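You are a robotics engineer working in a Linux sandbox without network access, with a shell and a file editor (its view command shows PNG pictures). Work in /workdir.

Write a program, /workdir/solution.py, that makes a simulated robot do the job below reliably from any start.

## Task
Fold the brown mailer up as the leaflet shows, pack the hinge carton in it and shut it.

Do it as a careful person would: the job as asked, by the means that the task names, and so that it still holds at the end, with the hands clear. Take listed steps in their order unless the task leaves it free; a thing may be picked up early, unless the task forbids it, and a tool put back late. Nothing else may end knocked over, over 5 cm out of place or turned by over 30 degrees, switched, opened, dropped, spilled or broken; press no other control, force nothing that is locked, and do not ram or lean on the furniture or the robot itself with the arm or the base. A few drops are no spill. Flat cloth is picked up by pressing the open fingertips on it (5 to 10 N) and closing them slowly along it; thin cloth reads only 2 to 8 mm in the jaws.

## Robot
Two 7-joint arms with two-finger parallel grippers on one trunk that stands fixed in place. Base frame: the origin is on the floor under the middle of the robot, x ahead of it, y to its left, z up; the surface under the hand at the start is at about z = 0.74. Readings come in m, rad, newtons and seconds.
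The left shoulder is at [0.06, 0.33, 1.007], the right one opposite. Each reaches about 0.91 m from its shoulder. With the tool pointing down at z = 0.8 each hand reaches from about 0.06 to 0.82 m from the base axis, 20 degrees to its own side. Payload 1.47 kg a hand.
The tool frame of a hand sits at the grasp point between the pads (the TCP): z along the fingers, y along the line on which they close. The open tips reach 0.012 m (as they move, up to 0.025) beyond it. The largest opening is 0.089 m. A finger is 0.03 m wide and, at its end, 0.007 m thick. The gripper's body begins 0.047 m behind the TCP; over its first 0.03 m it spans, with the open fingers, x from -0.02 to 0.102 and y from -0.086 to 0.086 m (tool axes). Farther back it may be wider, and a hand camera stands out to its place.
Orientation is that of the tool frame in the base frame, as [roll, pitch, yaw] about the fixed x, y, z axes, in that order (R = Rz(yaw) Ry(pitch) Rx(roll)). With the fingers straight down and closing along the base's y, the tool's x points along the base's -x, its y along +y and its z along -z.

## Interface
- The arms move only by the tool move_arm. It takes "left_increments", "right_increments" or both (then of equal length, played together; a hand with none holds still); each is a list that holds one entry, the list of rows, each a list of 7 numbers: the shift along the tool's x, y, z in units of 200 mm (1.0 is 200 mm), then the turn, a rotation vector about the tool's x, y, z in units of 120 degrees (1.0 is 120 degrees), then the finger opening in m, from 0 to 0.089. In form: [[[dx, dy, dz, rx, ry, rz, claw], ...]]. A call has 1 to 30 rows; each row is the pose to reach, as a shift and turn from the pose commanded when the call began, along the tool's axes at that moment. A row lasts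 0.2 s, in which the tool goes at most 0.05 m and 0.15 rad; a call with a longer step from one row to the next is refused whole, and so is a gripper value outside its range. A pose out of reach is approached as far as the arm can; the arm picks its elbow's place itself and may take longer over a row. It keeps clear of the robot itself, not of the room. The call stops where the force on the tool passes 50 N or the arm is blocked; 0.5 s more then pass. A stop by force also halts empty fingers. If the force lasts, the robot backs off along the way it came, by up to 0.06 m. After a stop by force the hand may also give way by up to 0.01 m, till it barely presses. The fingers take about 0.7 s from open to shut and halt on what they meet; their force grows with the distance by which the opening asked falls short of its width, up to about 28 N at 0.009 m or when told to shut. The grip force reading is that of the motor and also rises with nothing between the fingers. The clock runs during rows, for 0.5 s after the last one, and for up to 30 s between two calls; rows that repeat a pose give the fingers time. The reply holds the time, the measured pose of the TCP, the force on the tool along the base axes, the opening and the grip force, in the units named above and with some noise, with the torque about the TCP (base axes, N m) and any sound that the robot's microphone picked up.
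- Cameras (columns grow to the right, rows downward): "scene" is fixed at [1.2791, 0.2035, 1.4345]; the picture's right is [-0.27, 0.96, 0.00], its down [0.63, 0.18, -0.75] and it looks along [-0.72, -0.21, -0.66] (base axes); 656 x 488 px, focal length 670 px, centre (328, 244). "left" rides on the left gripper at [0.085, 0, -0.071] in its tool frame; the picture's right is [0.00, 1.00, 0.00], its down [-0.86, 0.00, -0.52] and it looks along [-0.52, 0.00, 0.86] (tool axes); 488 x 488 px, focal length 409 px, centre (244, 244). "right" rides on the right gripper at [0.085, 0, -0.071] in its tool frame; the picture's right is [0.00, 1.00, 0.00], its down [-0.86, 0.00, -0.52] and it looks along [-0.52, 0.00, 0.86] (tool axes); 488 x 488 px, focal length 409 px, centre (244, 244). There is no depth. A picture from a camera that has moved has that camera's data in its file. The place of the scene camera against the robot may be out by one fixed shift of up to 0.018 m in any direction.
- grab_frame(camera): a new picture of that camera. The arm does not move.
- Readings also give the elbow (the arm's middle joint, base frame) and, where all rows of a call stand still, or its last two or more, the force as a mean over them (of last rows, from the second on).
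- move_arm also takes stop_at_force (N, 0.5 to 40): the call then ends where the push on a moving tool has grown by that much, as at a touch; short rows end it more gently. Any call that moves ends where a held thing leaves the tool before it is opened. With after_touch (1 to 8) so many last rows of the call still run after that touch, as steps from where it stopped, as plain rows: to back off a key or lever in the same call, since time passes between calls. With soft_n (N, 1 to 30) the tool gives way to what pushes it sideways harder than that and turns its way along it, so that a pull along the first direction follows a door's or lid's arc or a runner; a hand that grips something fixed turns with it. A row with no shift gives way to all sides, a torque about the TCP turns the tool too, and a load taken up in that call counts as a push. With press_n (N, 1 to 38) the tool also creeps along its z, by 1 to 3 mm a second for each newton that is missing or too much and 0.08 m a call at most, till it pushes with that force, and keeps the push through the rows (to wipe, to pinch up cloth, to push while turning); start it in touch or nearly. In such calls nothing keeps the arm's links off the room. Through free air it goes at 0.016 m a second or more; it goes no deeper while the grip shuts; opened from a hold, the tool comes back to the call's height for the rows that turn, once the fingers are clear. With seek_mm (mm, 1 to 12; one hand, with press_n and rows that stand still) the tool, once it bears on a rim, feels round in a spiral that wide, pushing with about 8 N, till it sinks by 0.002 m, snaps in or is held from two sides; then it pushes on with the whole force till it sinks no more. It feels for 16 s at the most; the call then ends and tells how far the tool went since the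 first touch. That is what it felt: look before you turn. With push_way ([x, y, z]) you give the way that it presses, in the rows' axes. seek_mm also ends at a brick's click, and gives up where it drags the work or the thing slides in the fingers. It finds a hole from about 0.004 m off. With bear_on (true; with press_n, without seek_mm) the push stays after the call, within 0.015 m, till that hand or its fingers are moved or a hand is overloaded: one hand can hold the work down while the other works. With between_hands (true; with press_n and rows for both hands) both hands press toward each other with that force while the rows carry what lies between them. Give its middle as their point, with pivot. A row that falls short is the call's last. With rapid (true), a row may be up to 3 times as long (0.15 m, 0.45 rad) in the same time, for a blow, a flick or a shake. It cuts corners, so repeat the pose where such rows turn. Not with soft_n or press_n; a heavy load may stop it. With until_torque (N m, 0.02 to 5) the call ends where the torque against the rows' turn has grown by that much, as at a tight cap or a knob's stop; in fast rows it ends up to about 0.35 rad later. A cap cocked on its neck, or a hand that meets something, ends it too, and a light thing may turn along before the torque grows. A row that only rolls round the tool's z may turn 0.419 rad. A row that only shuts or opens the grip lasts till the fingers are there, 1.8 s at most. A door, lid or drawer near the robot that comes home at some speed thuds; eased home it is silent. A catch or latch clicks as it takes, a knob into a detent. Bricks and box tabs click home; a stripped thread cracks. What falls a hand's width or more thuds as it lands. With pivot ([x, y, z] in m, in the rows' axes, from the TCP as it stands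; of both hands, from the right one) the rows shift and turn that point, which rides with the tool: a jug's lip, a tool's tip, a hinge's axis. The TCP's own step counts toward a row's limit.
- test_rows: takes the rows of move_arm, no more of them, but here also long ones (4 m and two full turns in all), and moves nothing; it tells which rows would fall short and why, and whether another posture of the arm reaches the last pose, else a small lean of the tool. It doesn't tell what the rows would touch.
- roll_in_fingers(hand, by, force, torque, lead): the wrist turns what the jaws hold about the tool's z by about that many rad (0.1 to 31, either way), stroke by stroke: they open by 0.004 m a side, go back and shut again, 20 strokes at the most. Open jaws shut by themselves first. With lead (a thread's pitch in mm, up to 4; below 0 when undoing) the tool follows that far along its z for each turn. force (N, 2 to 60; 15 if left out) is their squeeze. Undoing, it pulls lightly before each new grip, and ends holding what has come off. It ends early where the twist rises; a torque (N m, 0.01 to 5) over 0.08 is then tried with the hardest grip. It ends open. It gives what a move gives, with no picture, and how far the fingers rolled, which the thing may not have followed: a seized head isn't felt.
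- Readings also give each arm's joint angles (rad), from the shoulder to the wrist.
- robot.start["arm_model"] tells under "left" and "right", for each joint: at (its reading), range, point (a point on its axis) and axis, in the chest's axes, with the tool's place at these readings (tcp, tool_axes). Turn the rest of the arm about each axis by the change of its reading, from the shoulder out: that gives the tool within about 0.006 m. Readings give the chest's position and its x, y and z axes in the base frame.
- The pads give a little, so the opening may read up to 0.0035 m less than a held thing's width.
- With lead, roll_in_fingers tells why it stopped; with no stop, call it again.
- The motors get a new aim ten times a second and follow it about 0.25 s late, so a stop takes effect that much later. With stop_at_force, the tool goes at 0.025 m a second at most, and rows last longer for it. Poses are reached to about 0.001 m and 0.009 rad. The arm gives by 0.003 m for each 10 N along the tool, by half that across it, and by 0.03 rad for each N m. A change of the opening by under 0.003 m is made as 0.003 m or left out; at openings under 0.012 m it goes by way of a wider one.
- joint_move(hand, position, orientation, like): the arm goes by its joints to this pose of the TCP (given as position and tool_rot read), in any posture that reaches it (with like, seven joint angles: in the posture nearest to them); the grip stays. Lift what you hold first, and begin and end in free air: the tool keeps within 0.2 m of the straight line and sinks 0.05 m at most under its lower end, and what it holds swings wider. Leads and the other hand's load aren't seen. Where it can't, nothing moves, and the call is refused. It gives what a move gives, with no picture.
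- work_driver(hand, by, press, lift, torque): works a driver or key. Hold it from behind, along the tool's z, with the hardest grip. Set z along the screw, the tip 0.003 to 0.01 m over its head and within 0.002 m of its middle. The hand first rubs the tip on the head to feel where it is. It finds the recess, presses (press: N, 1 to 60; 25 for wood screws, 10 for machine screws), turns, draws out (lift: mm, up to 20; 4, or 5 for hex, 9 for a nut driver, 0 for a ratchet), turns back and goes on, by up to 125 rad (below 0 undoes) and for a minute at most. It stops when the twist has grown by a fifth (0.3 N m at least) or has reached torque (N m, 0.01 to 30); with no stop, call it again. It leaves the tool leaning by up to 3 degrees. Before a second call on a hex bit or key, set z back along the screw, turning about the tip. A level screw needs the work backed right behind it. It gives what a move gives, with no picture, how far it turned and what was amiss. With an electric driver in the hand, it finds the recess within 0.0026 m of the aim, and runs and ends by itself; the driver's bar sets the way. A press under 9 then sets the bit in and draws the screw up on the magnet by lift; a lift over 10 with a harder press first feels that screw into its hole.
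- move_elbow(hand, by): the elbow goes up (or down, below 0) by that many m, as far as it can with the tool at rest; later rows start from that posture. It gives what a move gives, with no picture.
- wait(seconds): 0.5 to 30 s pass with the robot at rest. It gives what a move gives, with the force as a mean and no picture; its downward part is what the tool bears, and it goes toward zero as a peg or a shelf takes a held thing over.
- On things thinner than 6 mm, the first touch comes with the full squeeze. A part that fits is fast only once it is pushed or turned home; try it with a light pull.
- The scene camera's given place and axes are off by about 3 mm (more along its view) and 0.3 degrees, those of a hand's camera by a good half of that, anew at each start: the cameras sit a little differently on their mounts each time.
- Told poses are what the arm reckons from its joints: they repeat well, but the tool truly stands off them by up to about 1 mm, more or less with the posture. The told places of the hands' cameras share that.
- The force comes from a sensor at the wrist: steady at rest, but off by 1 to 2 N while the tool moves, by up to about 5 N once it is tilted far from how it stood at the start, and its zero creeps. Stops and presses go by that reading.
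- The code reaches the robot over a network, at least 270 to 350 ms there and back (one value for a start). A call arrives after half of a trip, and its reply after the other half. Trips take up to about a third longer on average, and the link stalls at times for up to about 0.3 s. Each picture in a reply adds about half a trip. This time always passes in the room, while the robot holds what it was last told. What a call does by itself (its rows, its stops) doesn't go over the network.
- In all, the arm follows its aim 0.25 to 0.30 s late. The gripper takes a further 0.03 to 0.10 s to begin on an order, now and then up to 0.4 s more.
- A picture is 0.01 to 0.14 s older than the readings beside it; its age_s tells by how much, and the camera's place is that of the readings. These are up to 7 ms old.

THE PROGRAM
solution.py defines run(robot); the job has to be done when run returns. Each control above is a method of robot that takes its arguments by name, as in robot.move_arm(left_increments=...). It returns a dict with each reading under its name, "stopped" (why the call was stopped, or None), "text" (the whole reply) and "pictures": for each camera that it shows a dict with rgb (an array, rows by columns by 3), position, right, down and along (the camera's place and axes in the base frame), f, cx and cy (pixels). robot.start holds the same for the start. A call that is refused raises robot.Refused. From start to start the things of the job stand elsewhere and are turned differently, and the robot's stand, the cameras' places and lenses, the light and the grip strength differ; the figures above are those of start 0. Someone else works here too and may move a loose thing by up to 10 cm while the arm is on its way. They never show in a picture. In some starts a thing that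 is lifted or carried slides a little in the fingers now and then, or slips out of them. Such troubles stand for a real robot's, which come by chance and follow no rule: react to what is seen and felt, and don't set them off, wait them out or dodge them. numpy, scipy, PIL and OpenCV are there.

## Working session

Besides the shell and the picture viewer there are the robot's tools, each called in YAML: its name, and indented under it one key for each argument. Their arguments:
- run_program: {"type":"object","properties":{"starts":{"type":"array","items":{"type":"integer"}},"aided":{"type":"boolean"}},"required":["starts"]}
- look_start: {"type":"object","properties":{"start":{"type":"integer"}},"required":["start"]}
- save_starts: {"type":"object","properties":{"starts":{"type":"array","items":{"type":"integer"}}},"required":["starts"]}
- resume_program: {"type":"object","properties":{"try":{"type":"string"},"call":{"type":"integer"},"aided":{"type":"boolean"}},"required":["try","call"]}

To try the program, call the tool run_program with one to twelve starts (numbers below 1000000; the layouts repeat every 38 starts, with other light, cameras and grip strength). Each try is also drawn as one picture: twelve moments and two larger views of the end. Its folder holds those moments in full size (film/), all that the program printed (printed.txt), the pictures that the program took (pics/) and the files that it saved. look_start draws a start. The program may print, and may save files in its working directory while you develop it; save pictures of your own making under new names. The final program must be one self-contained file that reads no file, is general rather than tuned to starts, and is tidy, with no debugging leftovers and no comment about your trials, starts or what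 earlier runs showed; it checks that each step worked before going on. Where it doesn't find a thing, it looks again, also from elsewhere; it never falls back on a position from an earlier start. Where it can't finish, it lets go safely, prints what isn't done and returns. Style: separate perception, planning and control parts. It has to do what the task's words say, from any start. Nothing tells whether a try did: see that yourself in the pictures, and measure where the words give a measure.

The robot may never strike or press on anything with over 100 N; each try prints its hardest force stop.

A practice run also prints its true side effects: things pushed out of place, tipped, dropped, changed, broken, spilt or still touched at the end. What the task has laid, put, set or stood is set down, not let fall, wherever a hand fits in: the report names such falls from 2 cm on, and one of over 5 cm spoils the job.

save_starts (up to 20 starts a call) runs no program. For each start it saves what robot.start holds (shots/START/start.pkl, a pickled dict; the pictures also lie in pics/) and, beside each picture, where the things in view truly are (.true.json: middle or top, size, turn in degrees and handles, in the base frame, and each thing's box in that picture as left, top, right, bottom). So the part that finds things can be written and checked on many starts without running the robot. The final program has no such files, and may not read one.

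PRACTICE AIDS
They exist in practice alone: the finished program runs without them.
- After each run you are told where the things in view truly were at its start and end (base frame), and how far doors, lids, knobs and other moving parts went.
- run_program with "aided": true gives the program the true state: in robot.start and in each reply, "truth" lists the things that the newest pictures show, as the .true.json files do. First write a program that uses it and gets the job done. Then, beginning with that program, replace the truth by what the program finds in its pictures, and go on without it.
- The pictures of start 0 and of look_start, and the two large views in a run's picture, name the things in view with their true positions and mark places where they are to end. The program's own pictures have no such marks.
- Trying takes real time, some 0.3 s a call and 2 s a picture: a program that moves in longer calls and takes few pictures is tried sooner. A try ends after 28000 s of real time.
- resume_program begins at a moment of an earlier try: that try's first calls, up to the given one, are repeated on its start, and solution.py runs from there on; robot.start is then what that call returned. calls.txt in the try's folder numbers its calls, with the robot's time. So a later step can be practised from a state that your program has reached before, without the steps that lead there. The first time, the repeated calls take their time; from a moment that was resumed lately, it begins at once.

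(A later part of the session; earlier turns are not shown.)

View /workdir/pics/m.png

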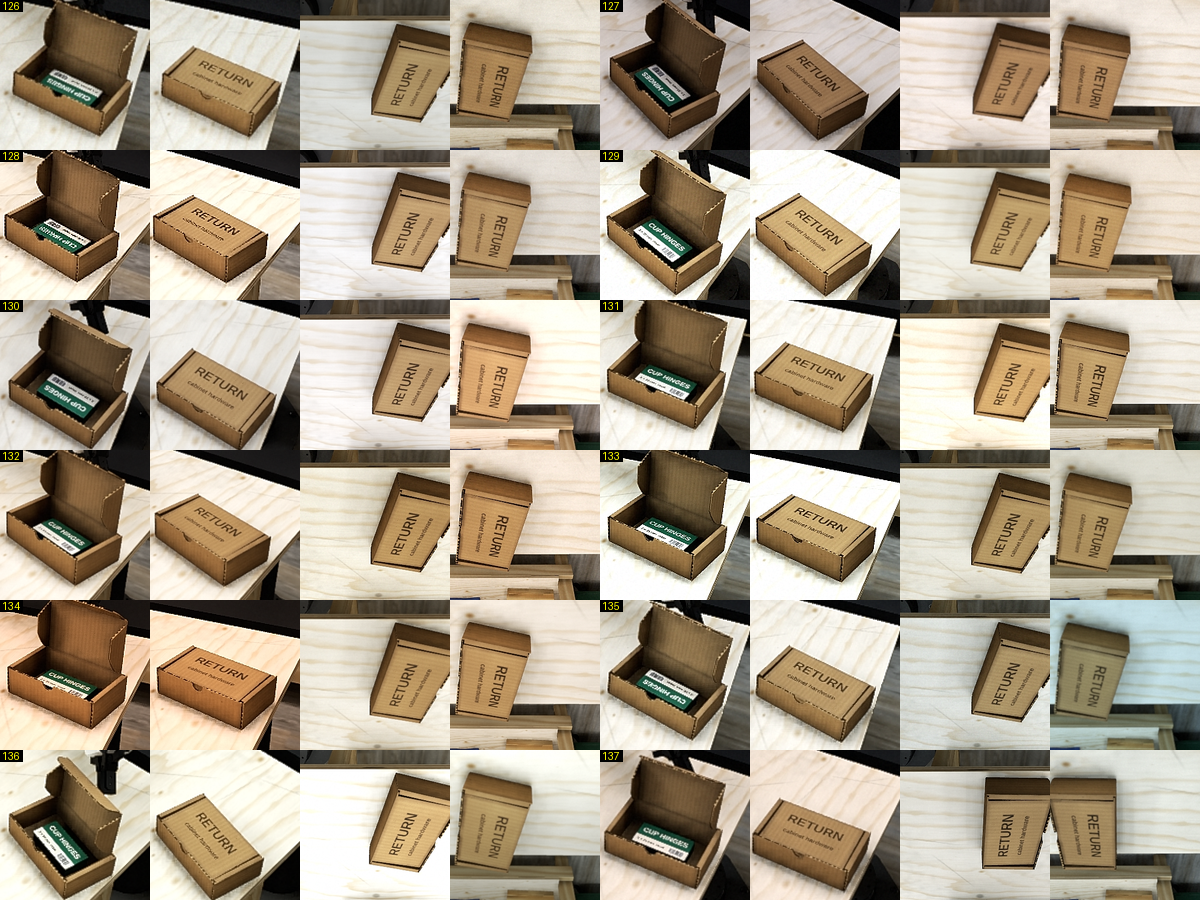

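View /workdir/runs/059_start126/film.png

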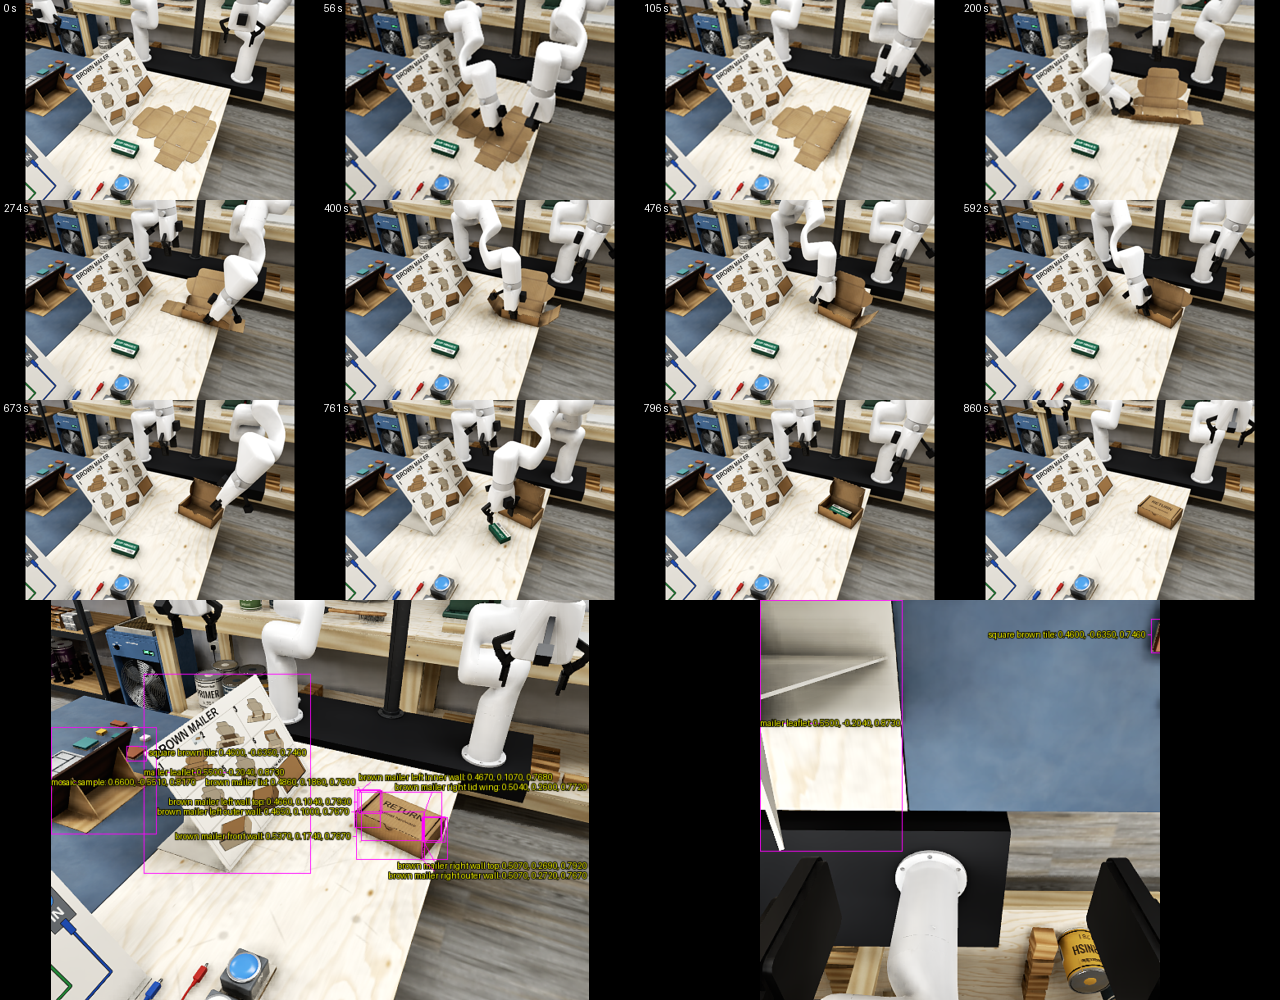

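run_program:
  starts: [138,139,140,141,142,143,144,145,146,147,148,149]
  aided: false

```text
start 138: the program ran to its end; ended at 735 s after 357 calls; force stops 0; side effects: none; picture: runs/060_start138/film.png
truly, at the start (base frame, m): brown mailer middle [0.566, 0.06, 0.741], turned -179.0 degrees; hinge carton middle [0.816, -0.001, 0.753], turned -17.0 degrees; brown mailer inside top [0.567, 0.056, 0.743], turned -179.0 degrees; brown mailer right front ear middle [0.457, 0.133, 0.741], turned to -0.0 degrees (shut 90.0, open 0.0); brown mailer front wall middle [0.565, 0.136, 0.741], turned to 0.0 degrees (shut 90.0, open 0.0); brown mailer right outer wall middle [0.452, 0.057, 0.741], turned to -0.0 degrees (shut 90.0, open 0.0); brown mailer right wall top middle [0.424, 0.056, 0.741], turned to -0.0 degrees (shut 90.0, open 0.0); brown mailer right inner wall middle [0.396, 0.055, 0.741], turned to 0.0 degrees (shut 90.0, open 0.0); brown mailer right lid wing middle [0.475, -0.096, 0.741], turned to 0.0 degrees (shut 90.0, open 0.0); mailer leaflet middle [0.55, -0.304, 0.873], turned 180.0 degrees; brown mailer right back ear middle [0.461, -0.019, 0.741], turned to 0.0 degrees (shut 90.0, open 0.0); brown mailer left front ear middle [0.672, 0.138, 0.741], turned to -0.0 degrees (shut 90.0, open 0.0); brown mailer lid middle [0.57, -0.093, 0.741], turned to -0.0 degrees (shut 90.0, open 0.0); brown mailer tuck flap middle [0.572, -0.165, 0.741], turned to -0.0 degrees (shut 90.0, open 0.0); brown mailer back wall middle [0.568, -0.018, 0.741], turned to -0.0 degrees (shut 90.0, open 0.0); brown mailer left outer wall middle [0.68, 0.062, 0.741], turned to -0.0 degrees (shut 90.0, open 0.0)
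truly, at the end (base frame, m): mailer leaflet middle [0.55, -0.304, 0.873], turned 180.0 degrees; brown mailer right wall top middle [0.484, 0.176, 0.793], turned to 87.8 degrees (shut 90.0, open 0.0); brown mailer right outer wall middle [0.484, 0.179, 0.767], turned to 89.4 degrees (shut 90.0, open 0.0); brown mailer right lid wing middle [0.484, 0.167, 0.772], turned to 93.9 degrees (shut 90.0, open 0.0); brown mailer lid middle [0.485, 0.091, 0.79], turned to 91.4 degrees (shut 90.0, open 0.0)
truly, parts that move: brown mailer right front ear turns from 90 (shut) to 0 (open) degrees: -0 at the start, -0.7 to 169.7 on the way, 89.4 at the end; brown mailer front wall turns from 90 (shut) to 0 (open) degrees: 0 at the start, 0 to 133.6 on the way, 89.2 at the end; brown mailer right outer wall turns from 90 (shut) to 0 (open) degrees: -0 at the start, -0 to 90.5 on the way, 89.4 at the end; brown mailer right wall top turns from 90 (shut) to 0 (open) degrees: -0 at the start, -0 to 99.3 on the way, 87.8 at the end; brown mailer right inner wall turns from 90 (shut) to 0 (open) degrees: 0 at the start, 0 to 109.2 on the way, 91.4 at the end; brown mailer right lid wing turns from 90 (shut) to 0 (open) degrees: 0 at the start, -8.7 to 172 on the way, 93.9 at the end; brown mailer right back ear turns from 90 (shut) to 0 (open) degrees: 0 at the start, -1.2 to 166.5 on the way, 89.4 at the end; brown mailer left front ear turns from 90 (shut) to 0 (open) degrees: -0 at the start, -0.7 to 172 on the way, 89.4 at the end
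The mailer is folded, packed and shut.

start 139: the program ran to its end; ended at 779 s after 392 calls; force stops 0; side effects: none; picture: runs/060_start139/film.png
truly, at the start (base frame, m): brown mailer middle [0.651, 0.168, 0.741], turned 147.0 degrees; hinge carton middle [0.872, 0.034, 0.753], turned -76.0 degrees; brown mailer inside top [0.649, 0.164, 0.743], turned 147.0 degrees; mailer leaflet middle [0.603, -0.201, 0.873], turned -179.0 degrees; brown mailer tuck flap middle [0.529, -0.02, 0.741], turned to -0.0 degrees (shut 90.0, open 0.0); brown mailer lid middle [0.568, 0.04, 0.741], turned to -0.0 degrees (shut 90.0, open 0.0); brown mailer right inner wall middle [0.509, 0.261, 0.741], turned to 0.0 degrees (shut 90.0, open 0.0); brown mailer right lid wing middle [0.488, 0.092, 0.741], turned to 0.0 degrees (shut 90.0, open 0.0); brown mailer right wall top middle [0.532, 0.246, 0.741], turned to -0.0 degrees (shut 90.0, open 0.0); brown mailer left lid wing middle [0.647, -0.013, 0.741], turned to 0.0 degrees (shut 90.0, open 0.0); brown mailer right back ear middle [0.52, 0.163, 0.741], turned to 0.0 degrees (shut 90.0, open 0.0); brown mailer right outer wall middle [0.556, 0.23, 0.741], turned to -0.0 degrees (shut 90.0, open 0.0); brown mailer back wall middle [0.609, 0.103, 0.741], turned to -0.0 degrees (shut 90.0, open 0.0); brown mailer right front ear middle [0.603, 0.29, 0.741], turned to -0.0 degrees (shut 90.0, open 0.0); brown mailer left back ear middle [0.7, 0.046, 0.741], turned to 0.0 degrees (shut 90.0, open 0.0); brown mailer front wall middle [0.694, 0.232, 0.741], turned to 0.0 degrees (shut 90.0, open 0.0)
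truly, at the end (base frame, m): brown mailer right wall top middle [0.506, 0.265, 0.792], turned to 91.8 degrees (shut 90.0, open 0.0); brown mailer right lid wing middle [0.503, 0.256, 0.772], turned to 92.5 degrees (shut 90.0, open 0.0); brown mailer right outer wall middle [0.507, 0.268, 0.767], turned to 89.4 degrees (shut 90.0, open 0.0); brown mailer lid middle [0.484, 0.183, 0.79], turned to 91.2 degrees (shut 90.0, open 0.0); brown mailer back wall middle [0.435, 0.196, 0.767], turned to 91.4 degrees (shut 90.0, open 0.0); mailer leaflet middle [0.603, -0.201, 0.873], turned -179.0 degrees; brown mailer tuck flap middle [0.532, 0.171, 0.766], turned to 88.3 degrees (shut 90.0, open 0.0); brown mailer front wall middle [0.535, 0.17, 0.767], turned to 89.0 degrees (shut 90.0, open 0.0); brown mailer left wall top middle [0.463, 0.1, 0.792], turned to 90.7 degrees (shut 90.0, open 0.0); brown mailer left inner wall middle [0.464, 0.104, 0.768], turned to 88.5 degrees (shut 90.0, open 0.0); brown mailer left outer wall middle [0.462, 0.097, 0.767], turned to 89.4 degrees (shut 90.0, open 0.0)
truly, parts that move: brown mailer tuck flap turns from 90 (shut) to 0 (open) degrees: -0 at the start, -0 to 119 on the way, 88.3 at the end; brown mailer lid turns from 90 (shut) to 0 (open) degrees: -0 at the start, -2.5 to 91.2 on the way, 91.2 at the end; brown mailer right inner wall turns from 90 (shut) to 0 (open) degrees: 0 at the start, 0 to 100.1 on the way, 87.4 at the end; brown mailer right lid wing turns from 90 (shut) to 0 (open) degrees: 0 at the start, -9.6 to 172 on the way, 92.5 at the end; brown mailer right wall top turns from 90 (shut) to 0 (open) degrees: -0 at the start, -0 to 99.4 on the way, 91.8 at the end; brown mailer left lid wing turns from 90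 (shut) to 0 (open) degrees: 0 at the start, 0 to 172 on the way, 93.9 at the end; brown mailer right back ear turns from 90 (shut) to 0 (open) degrees: 0 at the start, -1.2 to 169.8 on the way, 89.4 at the end; brown mailer right outer wall turns from 90 (shut) to 0 (open) degrees: -0 at the start, -0.3 to 90.5 on the way, 89.4 at the end
The mailer is folded, packed and shut.

start 140: the program ran to its end; ended at 861 s after 405 calls; force stops 0; side effects: none; picture: runs/060_start140/film.png
truly, at the start (base frame, m): brown mailer middle [0.566, 0.087, 0.741], turned 168.0 degrees; hinge carton middle [0.818, -0.034, 0.753], turned 160.0 degrees; brown mailer inside top [0.565, 0.083, 0.743], turned 168.0 degrees; brown mailer right lid wing middle [0.44, -0.042, 0.741], turned to 0.0 degrees (shut 90.0, open 0.0); brown mailer right front ear middle [0.477, 0.184, 0.741], turned to -0.0 degrees (shut 90.0, open 0.0); brown mailer right inner wall middle [0.399, 0.124, 0.741], turned to 0.0 degrees (shut 90.0, open 0.0); brown mailer right wall top middle [0.426, 0.118, 0.741], turned to -0.0 degrees (shut 90.0, open 0.0); brown mailer right outer wall middle [0.454, 0.112, 0.741], turned to -0.0 degrees (shut 90.0, open 0.0); brown mailer tuck flap middle [0.518, -0.132, 0.741], turned to -0.0 degrees (shut 90.0, open 0.0); mailer leaflet middle [0.554, -0.302, 0.873], turned 180.0 degrees; brown mailer right back ear middle [0.445, 0.036, 0.741], turned to 0.0 degrees (shut 90.0, open 0.0); brown mailer lid middle [0.533, -0.062, 0.741], turned to -0.0 degrees (shut 90.0, open 0.0); brown mailer front wall middle [0.582, 0.162, 0.741], turned to 0.0 degrees (shut 90.0, open 0.0); brown mailer back wall middle [0.549, 0.012, 0.741],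 turned to -0.0 degrees (shut 90.0, open 0.0); brown mailer left lid wing middle [0.626, -0.083, 0.741], turned to 0.0 degrees (shut 90.0, open 0.0); brown mailer left back ear middle [0.654, -0.01, 0.741], turned to 0.0 degrees (shut 90.0, open 0.0)
truly, at the end (base frame, m): mailer leaflet middle [0.554, -0.302, 0.873], turned 180.0 degrees; brown mailer right wall top middle [0.51, 0.171, 0.793], turned to 87.4 degrees (shut 90.0, open 0.0); brown mailer right outer wall middle [0.511, 0.174, 0.767], turned to 89.4 degrees (shut 90.0, open 0.0); brown mailer right lid wing middle [0.508, 0.162, 0.772], turned to 93.9 degrees (shut 90.0, open 0.0); brown mailer lid middle [0.488, 0.089, 0.791], turned to 90.7 degrees (shut 90.0, open 0.0); brown mailer back wall middle [0.439, 0.102, 0.767], turned to 91.5 degrees (shut 90.0, open 0.0)
truly, parts that move: brown mailer right lid wing turns from 90 (shut) to 0 (open) degrees: 0 at the start, -8.8 to 172 on the way, 93.9 at the end; brown mailer right front ear turns from 90 (shut) to 0 (open) degrees: -0 at the start, -0.7 to 171.7 on the way, 89.4 at the end; brown mailer right inner wall turns from 90 (shut) to 0 (open) degrees: 0 at the start, 0 to 108.6 on the way, 91.8 at the end; brown mailer right wall top turns from 90 (shut) to 0 (open) degrees: -0 at the start, -0 to 87.9 on the way, 87.4 at the end; brown mailer right outer wall turns from 90 (shut) to 0 (open) degrees: -0 at the start, -0.1 to 89.9 on the way, 89.4 at the end; brown mailer tuck flap turns from 90 (shut) to 0 (open) degrees: -0 at the start, -0.1 to 118.5 on the way, 88.8 at the end; brown mailer right back ear turns from 90 (shut) to 0 (open) degrees: 0 at the start, -1.4 to 169.5 on the way, 89.4 at the end; brown mailer lid turns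 from 90 (shut) to 0 (open) degrees: -0 at the start, -2 to 90.7 on the way, 90.7 at the end
The mailer is folded, packed and shut.

start 141: the program ran to its end; ended at 793 s after 388 calls; force stops 0; side effects: none; picture: runs/060_start141/film.png
truly, at the start (base frame, m): brown mailer middle [0.544, 0.103, 0.741], turned 171.0 degrees; hinge carton middle [0.832, -0.028, 0.753], turned -33.0 degrees; brown mailer inside top [0.543, 0.099, 0.743], turned 171.0 degrees; mailer leaflet middle [0.592, -0.252, 0.873], turned -180.0 degrees; brown mailer tuck flap middle [0.507, -0.118, 0.741], turned to -0.0 degrees (shut 90.0, open 0.0); brown mailer right lid wing middle [0.425, -0.033, 0.741], turned to 0.0 degrees (shut 90.0, open 0.0); brown mailer lid middle [0.519, -0.048, 0.741], turned to -0.0 degrees (shut 90.0, open 0.0); brown mailer right front ear middle [0.45, 0.195, 0.741], turned to -0.0 degrees (shut 90.0, open 0.0); brown mailer left lid wing middle [0.613, -0.064, 0.741], turned to 0.0 degrees (shut 90.0, open 0.0); brown mailer right wall top middle [0.403, 0.126, 0.741], turned to -0.0 degrees (shut 90.0, open 0.0); brown mailer right back ear middle [0.426, 0.045, 0.741], turned to 0.0 degrees (shut 90.0, open 0.0); brown mailer right inner wall middle [0.375, 0.13, 0.741], turned to 0.0 degrees (shut 90.0, open 0.0); brown mailer right outer wall middle [0.431, 0.121, 0.741], turned to -0.0 degrees (shut 90.0, open 0.0); brown mailer back wall middle [0.531, 0.027, 0.741], turned to -0.0 degrees (shut 90.0, open 0.0); brown mailer front wall middle [0.556, 0.178, 0.741], turned to 0.0 degrees (shut 90.0, open 0.0); brown mailer left back ear middle [0.637, 0.011, 0.741], turned to 0.0 degrees (shut 90.0, open 0.0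)
truly, at the end (base frame, m): brown mailer right wall top middle [0.509, 0.218, 0.793], turned to 86.8 degrees (shut 90.0, open 0.0); mailer leaflet middle [0.592, -0.252, 0.873], turned -180.0 degrees; brown mailer right outer wall middle [0.509, 0.221, 0.767], turned to 89.4 degrees (shut 90.0, open 0.0); brown mailer right lid wing middle [0.506, 0.208, 0.772], turned to 95.8 degrees (shut 90.0, open 0.0); brown mailer lid middle [0.487, 0.135, 0.79], turned to 91.2 degrees (shut 90.0, open 0.0); brown mailer back wall middle [0.438, 0.147, 0.767], turned to 91.4 degrees (shut 90.0, open 0.0); brown mailer tuck flap middle [0.535, 0.123, 0.766], turned to 88.3 degrees (shut 90.0, open 0.0)
truly, parts that move: brown mailer tuck flap turns from 90 (shut) to 0 (open) degrees: -0 at the start, -0.3 to 111.2 on the way, 88.3 at the end; brown mailer right lid wing turns from 90 (shut) to 0 (open) degrees: 0 at the start, -8.7 to 172 on the way, 95.8 at the end; brown mailer lid turns from 90 (shut) to 0 (open) degrees: -0 at the start, -2.4 to 91.2 on the way, 91.2 at the end; brown mailer right front ear turns from 90 (shut) to 0 (open) degrees: -0 at the start, -0.7 to 172 on the way, 89.4 at the end; brown mailer left lid wing turns from 90 (shut) to 0 (open) degrees: 0 at the start, 0 to 172 on the way, 94.9 at the end; brown mailer right wall top turns from 90 (shut) to 0 (open) degrees: -0 at the start, -0 to 89.2 on the way, 86.8 at the end; brown mailer right back ear turns from 90 (shut) to 0 (open) degrees: 0 at the start, -1.4 to 170.4 on the way, 89.4 at the end; brown mailer right inner wall turns from 90 (shut) to 0 (open) degrees: 0 at the start, 0 to 104.2 on the way, 92.3 at the end
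The mailer is folded, packed and shut.

start 142: the program ran to its end; ended at 768 s after 378 calls; force stops 0; side effects: none; picture: runs/060_start142/film.png
truly, at the start (base frame, m): brown mailer middle [0.496, 0.002, 0.741], turned 173.0 degrees; hinge carton middle [0.774, -0.115, 0.753], turned -86.0 degrees; brown mailer inside top [0.495, -0.002, 0.743], turned 173.0 degrees; mailer leaflet middle [0.55, -0.354, 0.873], turned 180.0 degrees; brown mailer right front ear middle [0.398, 0.089, 0.741], turned to -0.0 degrees (shut 90.0, open 0.0); brown mailer tuck flap middle [0.469, -0.221, 0.741], turned to -0.0 degrees (shut 90.0, open 0.0); brown mailer front wall middle [0.505, 0.078, 0.741], turned to 0.0 degrees (shut 90.0, open 0.0); brown mailer right lid wing middle [0.383, -0.139, 0.741], turned to 0.0 degrees (shut 90.0, open 0.0); brown mailer lid middle [0.478, -0.15, 0.741], turned to -0.0 degrees (shut 90.0, open 0.0); brown mailer right outer wall middle [0.383, 0.015, 0.741], turned to -0.0 degrees (shut 90.0, open 0.0); brown mailer right wall top middle [0.354, 0.019, 0.741], turned to -0.0 degrees (shut 90.0, open 0.0); brown mailer right inner wall middle [0.326, 0.022, 0.741], turned to 0.0 degrees (shut 90.0, open 0.0); brown mailer right back ear middle [0.38, -0.061, 0.741], turned to 0.0 degrees (shut 90.0, open 0.0); brown mailer back wall middle [0.487, -0.075, 0.741], turned to -0.0 degrees (shut 90.0, open 0.0); brown mailer left lid wing middle [0.572, -0.162, 0.741], turned to 0.0 degrees (shut 90.0, open 0.0); brown mailer left front ear middle [0.611, 0.064, 0.741], turned to -0.0 degrees (shut 90.0, open 0.0)
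truly, at the end (base frame, m): mailer leaflet middle [0.55, -0.354, 0.873], turned 180.0 degrees; brown mailer right wall top middle [0.51, 0.113, 0.792], turned to 90.8 degrees (shut 90.0, open 0.0); brown mailer right outer wall middle [0.511, 0.116, 0.767], turned to 89.4 degrees (shut 90.0, open 0.0); brown mailer right lid wing middle [0.508, 0.103, 0.772], turned to 95.4 degrees (shut 90.0, open 0.0)
truly, parts that move: brown mailer right front ear turns from 90 (shut) to 0 (open) degrees: -0 at the start, -0.5 to 172 on the way, 89.4 at the end; brown mailer tuck flap turns from 90 (shut) to 0 (open) degrees: -0 at the start, -0 to 125 on the way, 88.3 at the end; brown mailer front wall turns from 90 (shut) to 0 (open) degrees: 0 at the start, 0 to 133.5 on the way, 89.1 at the end; brown mailer right lid wing turns from 90 (shut) to 0 (open) degrees: 0 at the start, -8.9 to 172 on the way, 95.4 at the end; brown mailer lid turns from 90 (shut) to 0 (open) degrees: -0 at the start, -2.8 to 91.2 on the way, 91.2 at the end; brown mailer right outer wall turns from 90 (shut) to 0 (open) degrees: -0 at the start, -0 to 90.5 on the way, 89.4 at the end; brown mailer right wall top turns from 90 (shut) to 0 (open) degrees: -0 at the start, -0 to 98.5 on the way, 90.8 at the end; brown mailer right inner wall turns from 90 (shut) to 0 (open) degrees: 0 at the start, 0 to 98.7 on the way, 88.4 at the end
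The mailer is folded, packed and shut.

start 143: the program ran to its end; ended at 786 s after 382 calls; force stops 0; side effects: none; picture: runs/060_start143/film.png
truly, at the start (base frame, m): brown mailer middle [0.611, 0.126, 0.741], turned -179.0 degrees; hinge carton middle [0.831, -0.1, 0.753], turned 158.0 degrees; brown mailer inside top [0.611, 0.122, 0.743], turned -179.0 degrees; mailer leaflet middle [0.55, -0.254, 0.873], turned 180.0 degrees; brown mailer right lid wing middle [0.519, -0.029, 0.741], turned to 0.0 degrees (shut 90.0, open 0.0); brown mailer tuck flap middle [0.616, -0.098, 0.741], turned to -0.0 degrees (shut 90.0, open 0.0); brown mailer right back ear middle [0.506, 0.048, 0.741], turned to 0.0 degrees (shut 90.0, open 0.0); brown mailer lid middle [0.614, -0.026, 0.741], turned to -0.0 degrees (shut 90.0, open 0.0); brown mailer right front ear middle [0.502, 0.199, 0.741], turned to -0.0 degrees (shut 90.0, open 0.0); brown mailer right inner wall middle [0.44, 0.122, 0.741], turned to 0.0 degrees (shut 90.0, open 0.0); brown mailer back wall middle [0.613, 0.049, 0.741], turned to -0.0 degrees (shut 90.0, open 0.0); brown mailer right wall top middle [0.468, 0.123, 0.741], turned to -0.0 degrees (shut 90.0, open 0.0); brown mailer right outer wall middle [0.497, 0.123, 0.741], turned to -0.0 degrees (shut 90.0, open 0.0); brown mailer front wall middle [0.609, 0.203, 0.741], turned to 0.0 degrees (shut 90.0, open 0.0); brown mailer left lid wing middle [0.71, -0.025, 0.741], turned to 0.0 degrees (shut 90.0, open 0.0); brown mailer left back ear middle [0.72, 0.053, 0.741], turned to 0.0 degrees (shut 90.0, open 0.0)
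truly, at the end (base frame, m): brown mailer middle [0.484, 0.138, 0.741], turned 75.0 degrees; mailer leaflet middle [0.55, -0.254, 0.873], turned 180.0 degrees; brown mailer right wall top middle [0.507, 0.22, 0.793], turned to 89.1 degrees (shut 90.0, open 0.0); brown mailer right outer wall middle [0.508, 0.224, 0.767], turned to 89.4 degrees (shut 90.0, open 0.0); brown mailer right lid wing middle [0.504, 0.211, 0.772], turned to 94.5 degrees (shut 90.0, open 0.0); brown mailer right inner wall middle [0.506, 0.217, 0.768], turned to 90.1 degrees (shut 90.0, open 0.0); brown mailer lid middle [0.484, 0.138, 0.79], turned to 91.2 degrees (shut 90.0, open 0.0); brown mailer back wall middle [0.435, 0.151, 0.767], turned to 91.5 degrees (shut 90.0, open 0.0); brown mailer tuck flap middle [0.532, 0.126, 0.766], turned to 88.3 degrees (shut 90.0, open 0.0); brown mailer front wall middle [0.535, 0.125, 0.767], turned to 89.0 degrees (shut 90.0, open 0.0)
truly, parts that move: brown mailer right lid wing turns from 90 (shut) to 0 (open) degrees: 0 at the start, -8.8 to 172 on the way, 94.5 at the end; brown mailer tuck flap turns from 90 (shut) to 0 (open) degrees: -0 at the start, -0 to 118.4 on the way, 88.3 at the end; brown mailer right back ear turns from 90 (shut) to 0 (open) degrees: 0 at the start, -1.4 to 171.2 on the way, 89.4 at the end; brown mailer lid turns from 90 (shut) to 0 (open) degrees: -0 at the start, -2.3 to 91.2 on the way, 91.2 at the end; brown mailer right front ear turns from 90 (shut) to 0 (open) degrees: -0 at the start, -0.6 to 169.8 on the way, 89.4 at the end; brown mailer right inner wall turns from 90 (shut) to 0 (open) degrees: 0 at the start, 0 to 109 on the way, 90.1 at the end; brown mailer back wall turns from 90 (shut) to 0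 (open) degrees: -0 at the start, -0 to 122.8 on the way, 91.5 at the end; brown mailer right wall top turns from 90 (shut) to 0 (open) degrees: -0 at the start, -0 to 99.4 on the way, 89.1 at the end
The mailer is folded, packed and shut.

start 144: the program ran to its end; ended at 784 s after 396 calls; force stops 0; side effects: none; picture: runs/060_start144/film.png
truly, at the start (base frame, m): brown mailer middle [0.613, 0.053, 0.741], turned 163.0 degrees; hinge carton middle [0.753, -0.097, 0.753], turned 38.0 degrees; brown mailer inside top [0.612, 0.049, 0.743], turned 163.0 degrees; brown mailer right inner wall middle [0.449, 0.102, 0.741], turned to 0.0 degrees (shut 90.0, open 0.0); brown mailer right wall top middle [0.476, 0.094, 0.741], turned to -0.0 degrees (shut 90.0, open 0.0); brown mailer right front ear middle [0.532, 0.156, 0.741], turned to -0.0 degrees (shut 90.0, open 0.0); brown mailer right outer wall middle [0.504, 0.086, 0.741], turned to -0.0 degrees (shut 90.0, open 0.0); brown mailer right back ear middle [0.489, 0.011, 0.741], turned to 0.0 degrees (shut 90.0, open 0.0); mailer leaflet middle [0.55, -0.304, 0.873], turned 180.0 degrees; brown mailer front wall middle [0.635, 0.127, 0.741], turned to 0.0 degrees (shut 90.0, open 0.0); brown mailer right lid wing middle [0.478, -0.066, 0.741], turned to 0.0 degrees (shut 90.0, open 0.0); brown mailer tuck flap middle [0.549, -0.161, 0.741], turned to -0.0 degrees (shut 90.0, open 0.0); brown mailer lid middle [0.57, -0.093, 0.741], turned to -0.0 degrees (shut 90.0, open 0.0); brown mailer back wall middle [0.591, -0.021, 0.741], turned to -0.0 degrees (shut 90.0, open 0.0); brown mailer left lid wing middle [0.661, -0.121, 0.741], turned to 0.0 degrees (shut 90.0, open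 0.0); brown mailer left front ear middle [0.737, 0.095, 0.741], turned to -0.0 degrees (shut 90.0, open 0.0)
truly, at the end (base frame, m): mailer leaflet middle [0.55, -0.304, 0.873], turned 180.0 degrees; brown mailer right wall top middle [0.511, 0.165, 0.792], turned to 92.1 degrees (shut 90.0, open 0.0); brown mailer right outer wall middle [0.512, 0.169, 0.767], turned to 89.5 degrees (shut 90.0, open 0.0); brown mailer right lid wing middle [0.509, 0.156, 0.772], turned to 93.6 degrees (shut 90.0, open 0.0); brown mailer lid middle [0.489, 0.083, 0.791], turned to 90.7 degrees (shut 90.0, open 0.0); brown mailer back wall middle [0.44, 0.096, 0.767], turned to 91.4 degrees (shut 90.0, open 0.0)
truly, parts that move: brown mailer right inner wall turns from 90 (shut) to 0 (open) degrees: 0 at the start, -0.3 to 98.6 on the way, 87.1 at the end; brown mailer right wall top turns from 90 (shut) to 0 (open) degrees: -0 at the start, -0.5 to 99.3 on the way, 92.1 at the end; brown mailer right front ear turns from 90 (shut) to 0 (open) degrees: -0 at the start, -0.7 to 171.4 on the way, 89.4 at the end; brown mailer right outer wall turns from 90 (shut) to 0 (open) degrees: -0 at the start, -0.1 to 90.5 on the way, 89.5 at the end; brown mailer right back ear turns from 90 (shut) to 0 (open) degrees: 0 at the start, -1.2 to 170.1 on the way, 89.4 at the end; brown mailer front wall turns from 90 (shut) to 0 (open) degrees: 0 at the start, 0 to 130.9 on the way, 89.1 at the end; brown mailer right lid wing turns from 90 (shut) to 0 (open) degrees: 0 at the start, -8 to 172 on the way, 93.6 at the end; brown mailer tuck flap turns from 90 (shut) to 0 (open) degrees: -0 at the start, -0 to 127.4 on the way, 88.9 at the end
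The mailer is folded, packed and shut.

start 145: the program ran to its end; ended at 812 s after 399 calls; force stops 0; side effects: none; picture: runs/060_start145/film.png
truly, at the start (base frame, m): brown mailer middle [0.615, 0.117, 0.741], turned 171.0 degrees; hinge carton middle [0.896, -0.133, 0.753], turned -97.0 degrees; brown mailer inside top [0.614, 0.113, 0.743], turned 171.0 degrees; mailer leaflet middle [0.615, -0.247, 0.873], turned 180.0 degrees; brown mailer right lid wing middle [0.496, -0.018, 0.741], turned to 0.0 degrees (shut 90.0, open 0.0); brown mailer tuck flap middle [0.578, -0.104, 0.741], turned to -0.0 degrees (shut 90.0, open 0.0); brown mailer lid middle [0.59, -0.033, 0.741], turned to -0.0 degrees (shut 90.0, open 0.0); brown mailer right back ear middle [0.497, 0.06, 0.741], turned to 0.0 degrees (shut 90.0, open 0.0); brown mailer right inner wall middle [0.446, 0.145, 0.741], turned to 0.0 degrees (shut 90.0, open 0.0); brown mailer right wall top middle [0.474, 0.141, 0.741], turned to -0.0 degrees (shut 90.0, open 0.0); brown mailer right front ear middle [0.522, 0.209, 0.741], turned to -0.0 degrees (shut 90.0, open 0.0); brown mailer right outer wall middle [0.502, 0.136, 0.741], turned to -0.0 degrees (shut 90.0, open 0.0); brown mailer back wall middle [0.602, 0.041, 0.741], turned to -0.0 degrees (shut 90.0, open 0.0); brown mailer left lid wing middle [0.684, -0.05, 0.741], turned to 0.0 degrees (shut 90.0, open 0.0); brown mailer front wall middle [0.627, 0.193, 0.741], turned to 0.0 degrees (shut 90.0, open 0.0); brown mailer left back ear middle [0.708, 0.025, 0.741], turned to 0.0 degrees (shut 90.0, open 0.0)
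truly, at the end (base frame, m): brown mailer right wall top middle [0.529, 0.209, 0.792], turned to 90.9 degrees (shut 90.0, open 0.0); mailer leaflet middle [0.615, -0.247, 0.873], turned 180.0 degrees; brown mailer right lid wing middle [0.524, 0.2, 0.772], turned to 95.2 degrees (shut 90.0, open 0.0); brown mailer right outer wall middle [0.531, 0.211, 0.767], turned to 89.4 degrees (shut 90.0, open 0.0); brown mailer back wall middle [0.443, 0.161, 0.767], turned to 91.3 degrees (shut 90.0, open 0.0); brown mailer lid middle [0.486, 0.135, 0.79], turned to 91.3 degrees (shut 90.0, open 0.0)
truly, parts that move: brown mailer right lid wing turns from 90 (shut) to 0 (open) degrees: 0 at the start, -9 to 172 on the way, 95.2 at the end; brown mailer tuck flap turns from 90 (shut) to 0 (open) degrees: -0 at the start, -0 to 111.5 on the way, 88.1 at the end; brown mailer lid turns from 90 (shut) to 0 (open) degrees: -0 at the start, -1.4 to 91.3 on the way, 91.3 at the end; brown mailer right back ear turns from 90 (shut) to 0 (open) degrees: 0 at the start, -1.4 to 169.6 on the way, 89.4 at the end; brown mailer right inner wall turns from 90 (shut) to 0 (open) degrees: 0 at the start, 0 to 99.3 on the way, 88.3 at the end; brown mailer right wall top turns from 90 (shut) to 0 (open) degrees: -0 at the start, -0 to 99.4 on the way, 90.9 at the end; brown mailer right front ear turns from 90 (shut) to 0 (open) degrees: -0 at the start, -0.5 to 170.7 on the way, 89.4 at the end; brown mailer right outer wall turns from 90 (shut) to 0 (open) degrees: -0 at the start, -0.5 to 90.5 on the way, 89.4 at the end
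The mailer is folded, packed and shut.

start 146: the program ran to its end; ended at 779 s after 380 calls; force stops 0; side effects: none; picture: runs/060_start146/film.png
truly, at the start (base frame, m): brown mailer middle [0.635, 0.216, 0.741], turned 172.0 degrees; hinge carton middle [0.865, 0.028, 0.753], turned -145.0 degrees; brown mailer inside top [0.634, 0.212, 0.743], turned 172.0 degrees; brown mailer right inner wall middle [0.466, 0.241, 0.741], turned to 0.0 degrees (shut 90.0, open 0.0); brown mailer right wall top middle [0.494, 0.237, 0.741], turned to -0.0 degrees (shut 90.0, open 0.0); mailer leaflet middle [0.65, -0.154, 0.873], turned 180.0 degrees; brown mailer right lid wing middle [0.518, 0.078, 0.741], turned to 0.0 degrees (shut 90.0, open 0.0); brown mailer right outer wall middle [0.522, 0.232, 0.741], turned to -0.0 degrees (shut 90.0, open 0.0); brown mailer right front ear middle [0.54, 0.306, 0.741], turned to -0.0 degrees (shut 90.0, open 0.0); brown mailer right back ear middle [0.518, 0.157, 0.741], turned to 0.0 degrees (shut 90.0, open 0.0); brown mailer tuck flap middle [0.602, -0.006, 0.741], turned to -0.0 degrees (shut 90.0, open 0.0); brown mailer lid middle [0.613, 0.065, 0.741], turned to -0.0 degrees (shut 90.0, open 0.0); brown mailer front wall middle [0.646, 0.292, 0.741], turned to 0.0 degrees (shut 90.0, open 0.0); brown mailer back wall middle [0.624, 0.139, 0.741], turned to -0.0 degrees (shut 90.0, open 0.0)
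truly, at the end (base frame, m): brown mailer right wall top middle [0.478, 0.319, 0.793], turned to 88.2 degrees (shut 90.0, open 0.0); brown mailer right lid wing middle [0.479, 0.31, 0.773], turned to 92.6 degrees (shut 90.0, open 0.0); brown mailer right outer wall middle [0.478, 0.323, 0.767], turned to 89.4 degrees (shut 90.0, open 0.0); brown mailer lid middle [0.482, 0.234, 0.791], turned to 90.3 degrees (shut 90.0, open 0.0); brown mailer back wall middle [0.431, 0.232, 0.767], turned to 91.4 degrees (shut 90.0, open 0.0); brown mailer tuck flap middle [0.531, 0.237, 0.767], turned to 89.2 degrees (shut 90.0, open 0.0); brown mailer front wall middle [0.534, 0.237, 0.767], turned to 89.1 degrees (shut 90.0, open 0.0); brown mailer left wall top middle [0.486, 0.149, 0.792], turned to 91.0 degrees (shut 90.0, open 0.0); brown mailer left inner wall middle [0.486, 0.153, 0.768], turned to 88.2 degrees (shut 90.0, open 0.0); brown mailer left outer wall middle [0.486, 0.146, 0.767], turned to 89.4 degrees (shut 90.0, open 0.0); small white tile middle [0.475, -0.61, 0.746], turned 0.0 degrees; square brown tile middle [0.56, -0.585, 0.746], turned 0.0 degrees; mailer leaflet middle [0.65, -0.154, 0.873], turned 180.0 degrees
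truly, parts that move: brown mailer right inner wall turns from 90 (shut) to 0 (open) degrees: 0 at the start, 0 to 109 on the way, 91 at the end; brown mailer right wall top turns from 90 (shut) to 0 (open) degrees: -0 at the start, -0 to 99.4 on the way, 88.2 at the end; brown mailer right lid wing turns from 90 (shut) to 0 (open) degrees: 0 at the start, -9.1 to 172 on the way, 92.6 at the end; brown mailer right outer wall turns from 90 (shut) to 0 (open) degrees: -0 at the start, -0 to 90.5 on the way, 89.4 at the end; brown mailer right front ear turns from 90 (shut) to 0 (open) degrees: -0 at the start, -0.7 to 172 on the way, 89.4 at the end; brown mailer right back ear turns from 90 (shut) to 0 (open) degrees: 0 at the start, -1.4 to 171.7 on the way, 89.4 at the end; brown mailer tuck flap turns from 90 (shut) to 0 (open) degrees: -0 at the start, -1 to 110 on the way, 89.2 at the end; brown mailer lid turns from 90 (shut) to 0 (open) degrees: -0 at the start, -1.8 to 90.3 on the way, 90.3 at the end
The mailer is folded, packed and shut.

start 147: the program ran to its end; ended at 764 s after 368 calls; force stops 0; side effects: none; picture: runs/060_start147/film.png
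truly, at the start (base frame, m): brown mailer middle [0.516, -0.019, 0.741], turned 126.0 degrees; hinge carton middle [0.716, -0.169, 0.753], turned 175.0 degrees; brown mailer inside top [0.513, -0.022, 0.743], turned 126.0 degrees; brown mailer right inner wall middle [0.416, 0.119, 0.741], turned to 0.0 degrees (shut 90.0, open 0.0); brown mailer right wall top middle [0.432, 0.096, 0.741], turned to -0.0 degrees (shut 90.0, open 0.0); brown mailer right outer wall middle [0.449, 0.073, 0.741], turned to -0.0 degrees (shut 90.0, open 0.0); brown mailer left lid wing middle [0.448, -0.187, 0.741], turned to 0.0 degrees (shut 90.0, open 0.0); brown mailer right front ear middle [0.515, 0.112, 0.741], turned to -0.0 degrees (shut 90.0, open 0.0); mailer leaflet middle [0.55, -0.354, 0.873], turned 180.0 degrees; brown mailer lid middle [0.393, -0.109, 0.741], turned to -0.0 degrees (shut 90.0, open 0.0); brown mailer tuck flap middle [0.335, -0.151, 0.741], turned to -0.0 degrees (shut 90.0, open 0.0); brown mailer left back ear middle [0.518, -0.151, 0.741], turned to 0.0 degrees (shut 90.0, open 0.0); brown mailer right back ear middle [0.392, 0.023, 0.741], turned to 0.0 degrees (shut 90.0, open 0.0); brown mailer back wall middle [0.454, -0.065, 0.741], turned to -0.0 degrees (shut 90.0, open 0.0); brown mailer front wall middle [0.578, 0.026, 0.741], turned to 0.0 degrees (shut 90.0, open 0.0); brown mailer right lid wing middle [0.336, -0.032, 0.741], turned to 0.0 degrees (shut 90.0, open 0.0)
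truly, at the end (base frame, m): mailer leaflet middle [0.55, -0.354, 0.873], turned 180.0 degrees; brown mailer right wall top middle [0.485, 0.121, 0.793], turned to 89.1 degrees (shut 90.0, open 0.0); brown mailer right outer wall middle [0.485, 0.125, 0.767], turned to 89.4 degrees (shut 90.0, open 0.0); brown mailer right lid wing middle [0.485, 0.112, 0.773], turned to 94.6 degrees (shut 90.0, open 0.0)
truly, parts that move: brown mailer right inner wall turns from 90 (shut) to 0 (open) degrees: 0 at the start, 0 to 108.8 on the way, 90 at the end; brown mailer right wall top turns from 90 (shut) to 0 (open) degrees: -0 at the start, -0 to 99.5 on the way, 89.1 at the end; brown mailer right outer wall turns from 90 (shut) to 0 (open) degrees: -0 at the start, -0 to 90.5 on the way, 89.4 at the end; brown mailer left lid wing turns from 90 (shut) to 0 (open) degrees: 0 at the start, 0 to 172 on the way, 94.4 at the end; brown mailer right front ear turns from 90 (shut) to 0 (open) degrees: -0 at the start, -0.7 to 170.3 on the way, 89.4 at the end; brown mailer lid turns from 90 (shut) to 0 (open) degrees: -0 at the start, -2 to 90.5 on the way, 90.5 at the end; brown mailer tuck flap turns from 90 (shut) to 0 (open) degrees: -0 at the start, -0 to 111.3 on the way, 89 at the end; brown mailer left back ear turns from 90 (shut) to 0 (open) degrees: 0 at the start, -1.4 to 166.1 on the way, 89.4 at the end
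The mailer is folded, packed and shut.

start 148: the program ran to its end; ended at 823 s after 387 calls; force stops 0; side effects: none; picture: runs/060_start148/film.png
truly, at the start (base frame, m): brown mailer middle [0.614, 0.223, 0.741], turned -176.0 degrees; hinge carton middle [0.85, 0.03, 0.753], turned 144.0 degrees; brown mailer inside top [0.614, 0.219, 0.743], turned -176.0 degrees; mailer leaflet middle [0.65, -0.154, 0.873], turned 180.0 degrees; brown mailer tuck flap middle [0.63, 0.0, 0.741], turned to -0.0 degrees (shut 90.0, open 0.0); brown mailer right front ear middle [0.502, 0.291, 0.741], turned to -0.0 degrees (shut 90.0, open 0.0); brown mailer right lid wing middle [0.53, 0.064, 0.741], turned to 0.0 degrees (shut 90.0, open 0.0); brown mailer right inner wall middle [0.443, 0.211, 0.741], turned to 0.0 degrees (shut 90.0, open 0.0); brown mailer right wall top middle [0.471, 0.213, 0.741], turned to -0.0 degrees (shut 90.0, open 0.0); brown mailer right outer wall middle [0.5, 0.215, 0.741], turned to -0.0 degrees (shut 90.0, open 0.0); brown mailer lid middle [0.625, 0.071, 0.741], turned to -0.0 degrees (shut 90.0, open 0.0); brown mailer front wall middle [0.608, 0.3, 0.741], turned to 0.0 degrees (shut 90.0, open 0.0); brown mailer right back ear middle [0.512, 0.14, 0.741], turned to 0.0 degrees (shut 90.0, open 0.0); brown mailer left lid wing middle [0.72, 0.077, 0.741], turned to 0.0 degrees (shut 90.0, open 0.0); brown mailer back wall middle [0.619, 0.146, 0.741], turned to -0.0 degrees (shut 90.0, open 0.0); brown mailer left back ear middle [0.726, 0.155, 0.741], turned to 0.0 degrees (shut 90.0, open 0.0)
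truly, at the end (base frame, m): brown mailer right wall top middle [0.484, 0.322, 0.792], turned to 91.1 degrees (shut 90.0, open 0.0); brown mailer right lid wing middle [0.484, 0.313, 0.772], turned to 94.0 degrees (shut 90.0, open 0.0); brown mailer right outer wall middle [0.484, 0.326, 0.767], turned to 89.4 degrees (shut 90.0, open 0.0); brown mailer lid middle [0.485, 0.237, 0.79], turned to 91.2 degrees (shut 90.0, open 0.0); brown mailer back wall middle [0.434, 0.237, 0.767], turned to 91.4 degrees (shut 90.0, open 0.0); brown mailer tuck flap middle [0.534, 0.238, 0.766], turned to 88.3 degrees (shut 90.0, open 0.0); brown mailer front wall middle [0.537, 0.238, 0.767], turned to 89.1 degrees (shut 90.0, open 0.0); brown mailer left wall top middle [0.486, 0.152, 0.793], turned to 89.5 degrees (shut 90.0, open 0.0); brown mailer left inner wall middle [0.486, 0.156, 0.768], turned to 89.7 degrees (shut 90.0, open 0.0); brown mailer left outer wall middle [0.486, 0.148, 0.767], turned to 89.4 degrees (shut 90.0, open 0.0); small white tile middle [0.475, -0.61, 0.746], turned 0.0 degrees; mailer leaflet middle [0.65, -0.154, 0.873], turned 180.0 degrees
truly, parts that move: brown mailer tuck flap turns from 90 (shut) to 0 (open) degrees: -0 at the start, -0 to 115.4 on the way, 88.3 at the end; brown mailer right front ear turns from 90 (shut) to 0 (open) degrees: -0 at the start, -0.5 to 172 on the way, 89.4 at the end; brown mailer right lid wing turns from 90 (shut) to 0 (open) degrees: 0 at the start, -7.8 to 172 on the way, 94 at the end; brown mailer right inner wall turns from 90 (shut) to 0 (open) degrees: 0 at the start, 0 to 107.8 on the way, 88.1 at the end; brown mailer right wall top turns from 90 (shut) to 0 (open) degrees: -0 at the start,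 -0 to 99.4 on the way, 91.1 at the end; brown mailer right outer wall turns from 90 (shut) to 0 (open) degrees: -0 at the start, -0 to 90.5 on the way, 89.4 at the end; brown mailer lid turns from 90 (shut) to 0 (open) degrees: -0 at the start, -2.3 to 91.2 on the way, 91.2 at the end; brown mailer front wall turns from 90 (shut) to 0 (open) degrees: 0 at the start, 0 to 132.8 on the way, 89.1 at the end
The mailer is folded, packed and shut.

start 149: the program ran to its end; ended at 792 s after 383 calls; force stops 0; side effects: none; picture: runs/060_start149/film.png
truly, at the start (base frame, m): brown mailer middle [0.592, 0.082, 0.741], turned -173.0 degrees; hinge carton middle [0.858, -0.039, 0.753], turned 17.0 degrees; brown mailer inside top [0.593, 0.078, 0.743], turned -173.0 degrees; brown mailer right front ear middle [0.477, 0.145, 0.741], turned to -0.0 degrees (shut 90.0, open 0.0); brown mailer right wall top middle [0.451, 0.066, 0.741], turned to -0.0 degrees (shut 90.0, open 0.0); brown mailer right inner wall middle [0.423, 0.063, 0.741], turned to 0.0 degrees (shut 90.0, open 0.0); brown mailer right outer wall middle [0.479, 0.069, 0.741], turned to -0.0 degrees (shut 90.0, open 0.0); mailer leaflet middle [0.55, -0.304, 0.873], turned 180.0 degrees; brown mailer front wall middle [0.584, 0.158, 0.741], turned to 0.0 degrees (shut 90.0, open 0.0); brown mailer right lid wing middle [0.516, -0.081, 0.741], turned to 0.0 degrees (shut 90.0, open 0.0); brown mailer right back ear middle [0.495, -0.005, 0.741], turned to 0.0 degrees (shut 90.0, open 0.0); brown mailer back wall middle [0.601, 0.006, 0.741], turned to -0.0 degrees (shut 90.0, open 0.0); brown mailer lid middle [0.61, -0.069, 0.741], turned to -0.0 degrees (shut 90.0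, open 0.0); brown mailer tuck flap middle [0.618, -0.14, 0.741], turned to -0.0 degrees (shut 90.0, open 0.0); brown mailer left front ear middle [0.69, 0.17, 0.741], turned to -0.0 degrees (shut 90.0, open 0.0); brown mailer left outer wall middle [0.706, 0.095, 0.741], turned to -0.0 degrees (shut 90.0, open 0.0)
truly, at the end (base frame, m): mailer leaflet middle [0.55, -0.304, 0.873], turned 180.0 degrees; brown mailer right wall top middle [0.506, 0.169, 0.793], turned to 90.1 degrees (shut 90.0, open 0.0); brown mailer right outer wall middle [0.507, 0.172, 0.767], turned to 89.4 degrees (shut 90.0, open 0.0); brown mailer right lid wing middle [0.503, 0.159, 0.773], turned to 94.1 degrees (shut 90.0, open 0.0); brown mailer lid middle [0.483, 0.086, 0.791], turned to 90.3 degrees (shut 90.0, open 0.0); brown mailer back wall middle [0.434, 0.1, 0.767], turned to 91.4 degrees (shut 90.0, open 0.0)
truly, parts that move: brown mailer right front ear turns from 90 (shut) to 0 (open) degrees: -0 at the start, -0.6 to 171.8 on the way, 89.4 at the end; brown mailer right wall top turns from 90 (shut) to 0 (open) degrees: -0 at the start, -0 to 99.5 on the way, 90.1 at the end; brown mailer right inner wall turns from 90 (shut) to 0 (open) degrees: 0 at the start, 0 to 109.3 on the way, 89.1 at the end; brown mailer right outer wall turns from 90 (shut) to 0 (open) degrees: -0 at the start, -0 to 90.5 on the way, 89.4 at the end; brown mailer front wall turns from 90 (shut) to 0 (open) degrees: 0 at the start, 0 to 130.8 on the way, 89 at the end; brown mailer right lid wing turns from 90 (shut) to 0 (open) degrees: 0 at the start, -9.6 to 172 on the way, 94.1 at the end; brown mailer right back ear turns from 90 (shut) to 0 (open) degrees: 0 at the start, -1.2 to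 168 on the way, 89.4 at the end; brown mailer back wall turns from 90 (shut) to 0 (open) degrees: -0 at the start, -0 to 122.2 on the way, 91.4 at the end
The mailer is folded, packed and shut.
```

```bash
cd /workdir && cmp solution.py old/solution_058.py && echo same && python dev/ends.py 060 && wc -l solution.py && grep -n -i -E "truth|open\(|\.save|imwrite|pickle|start [0-9]|trial|debug" solution.py
```

```text
same
2112 solution.py
```

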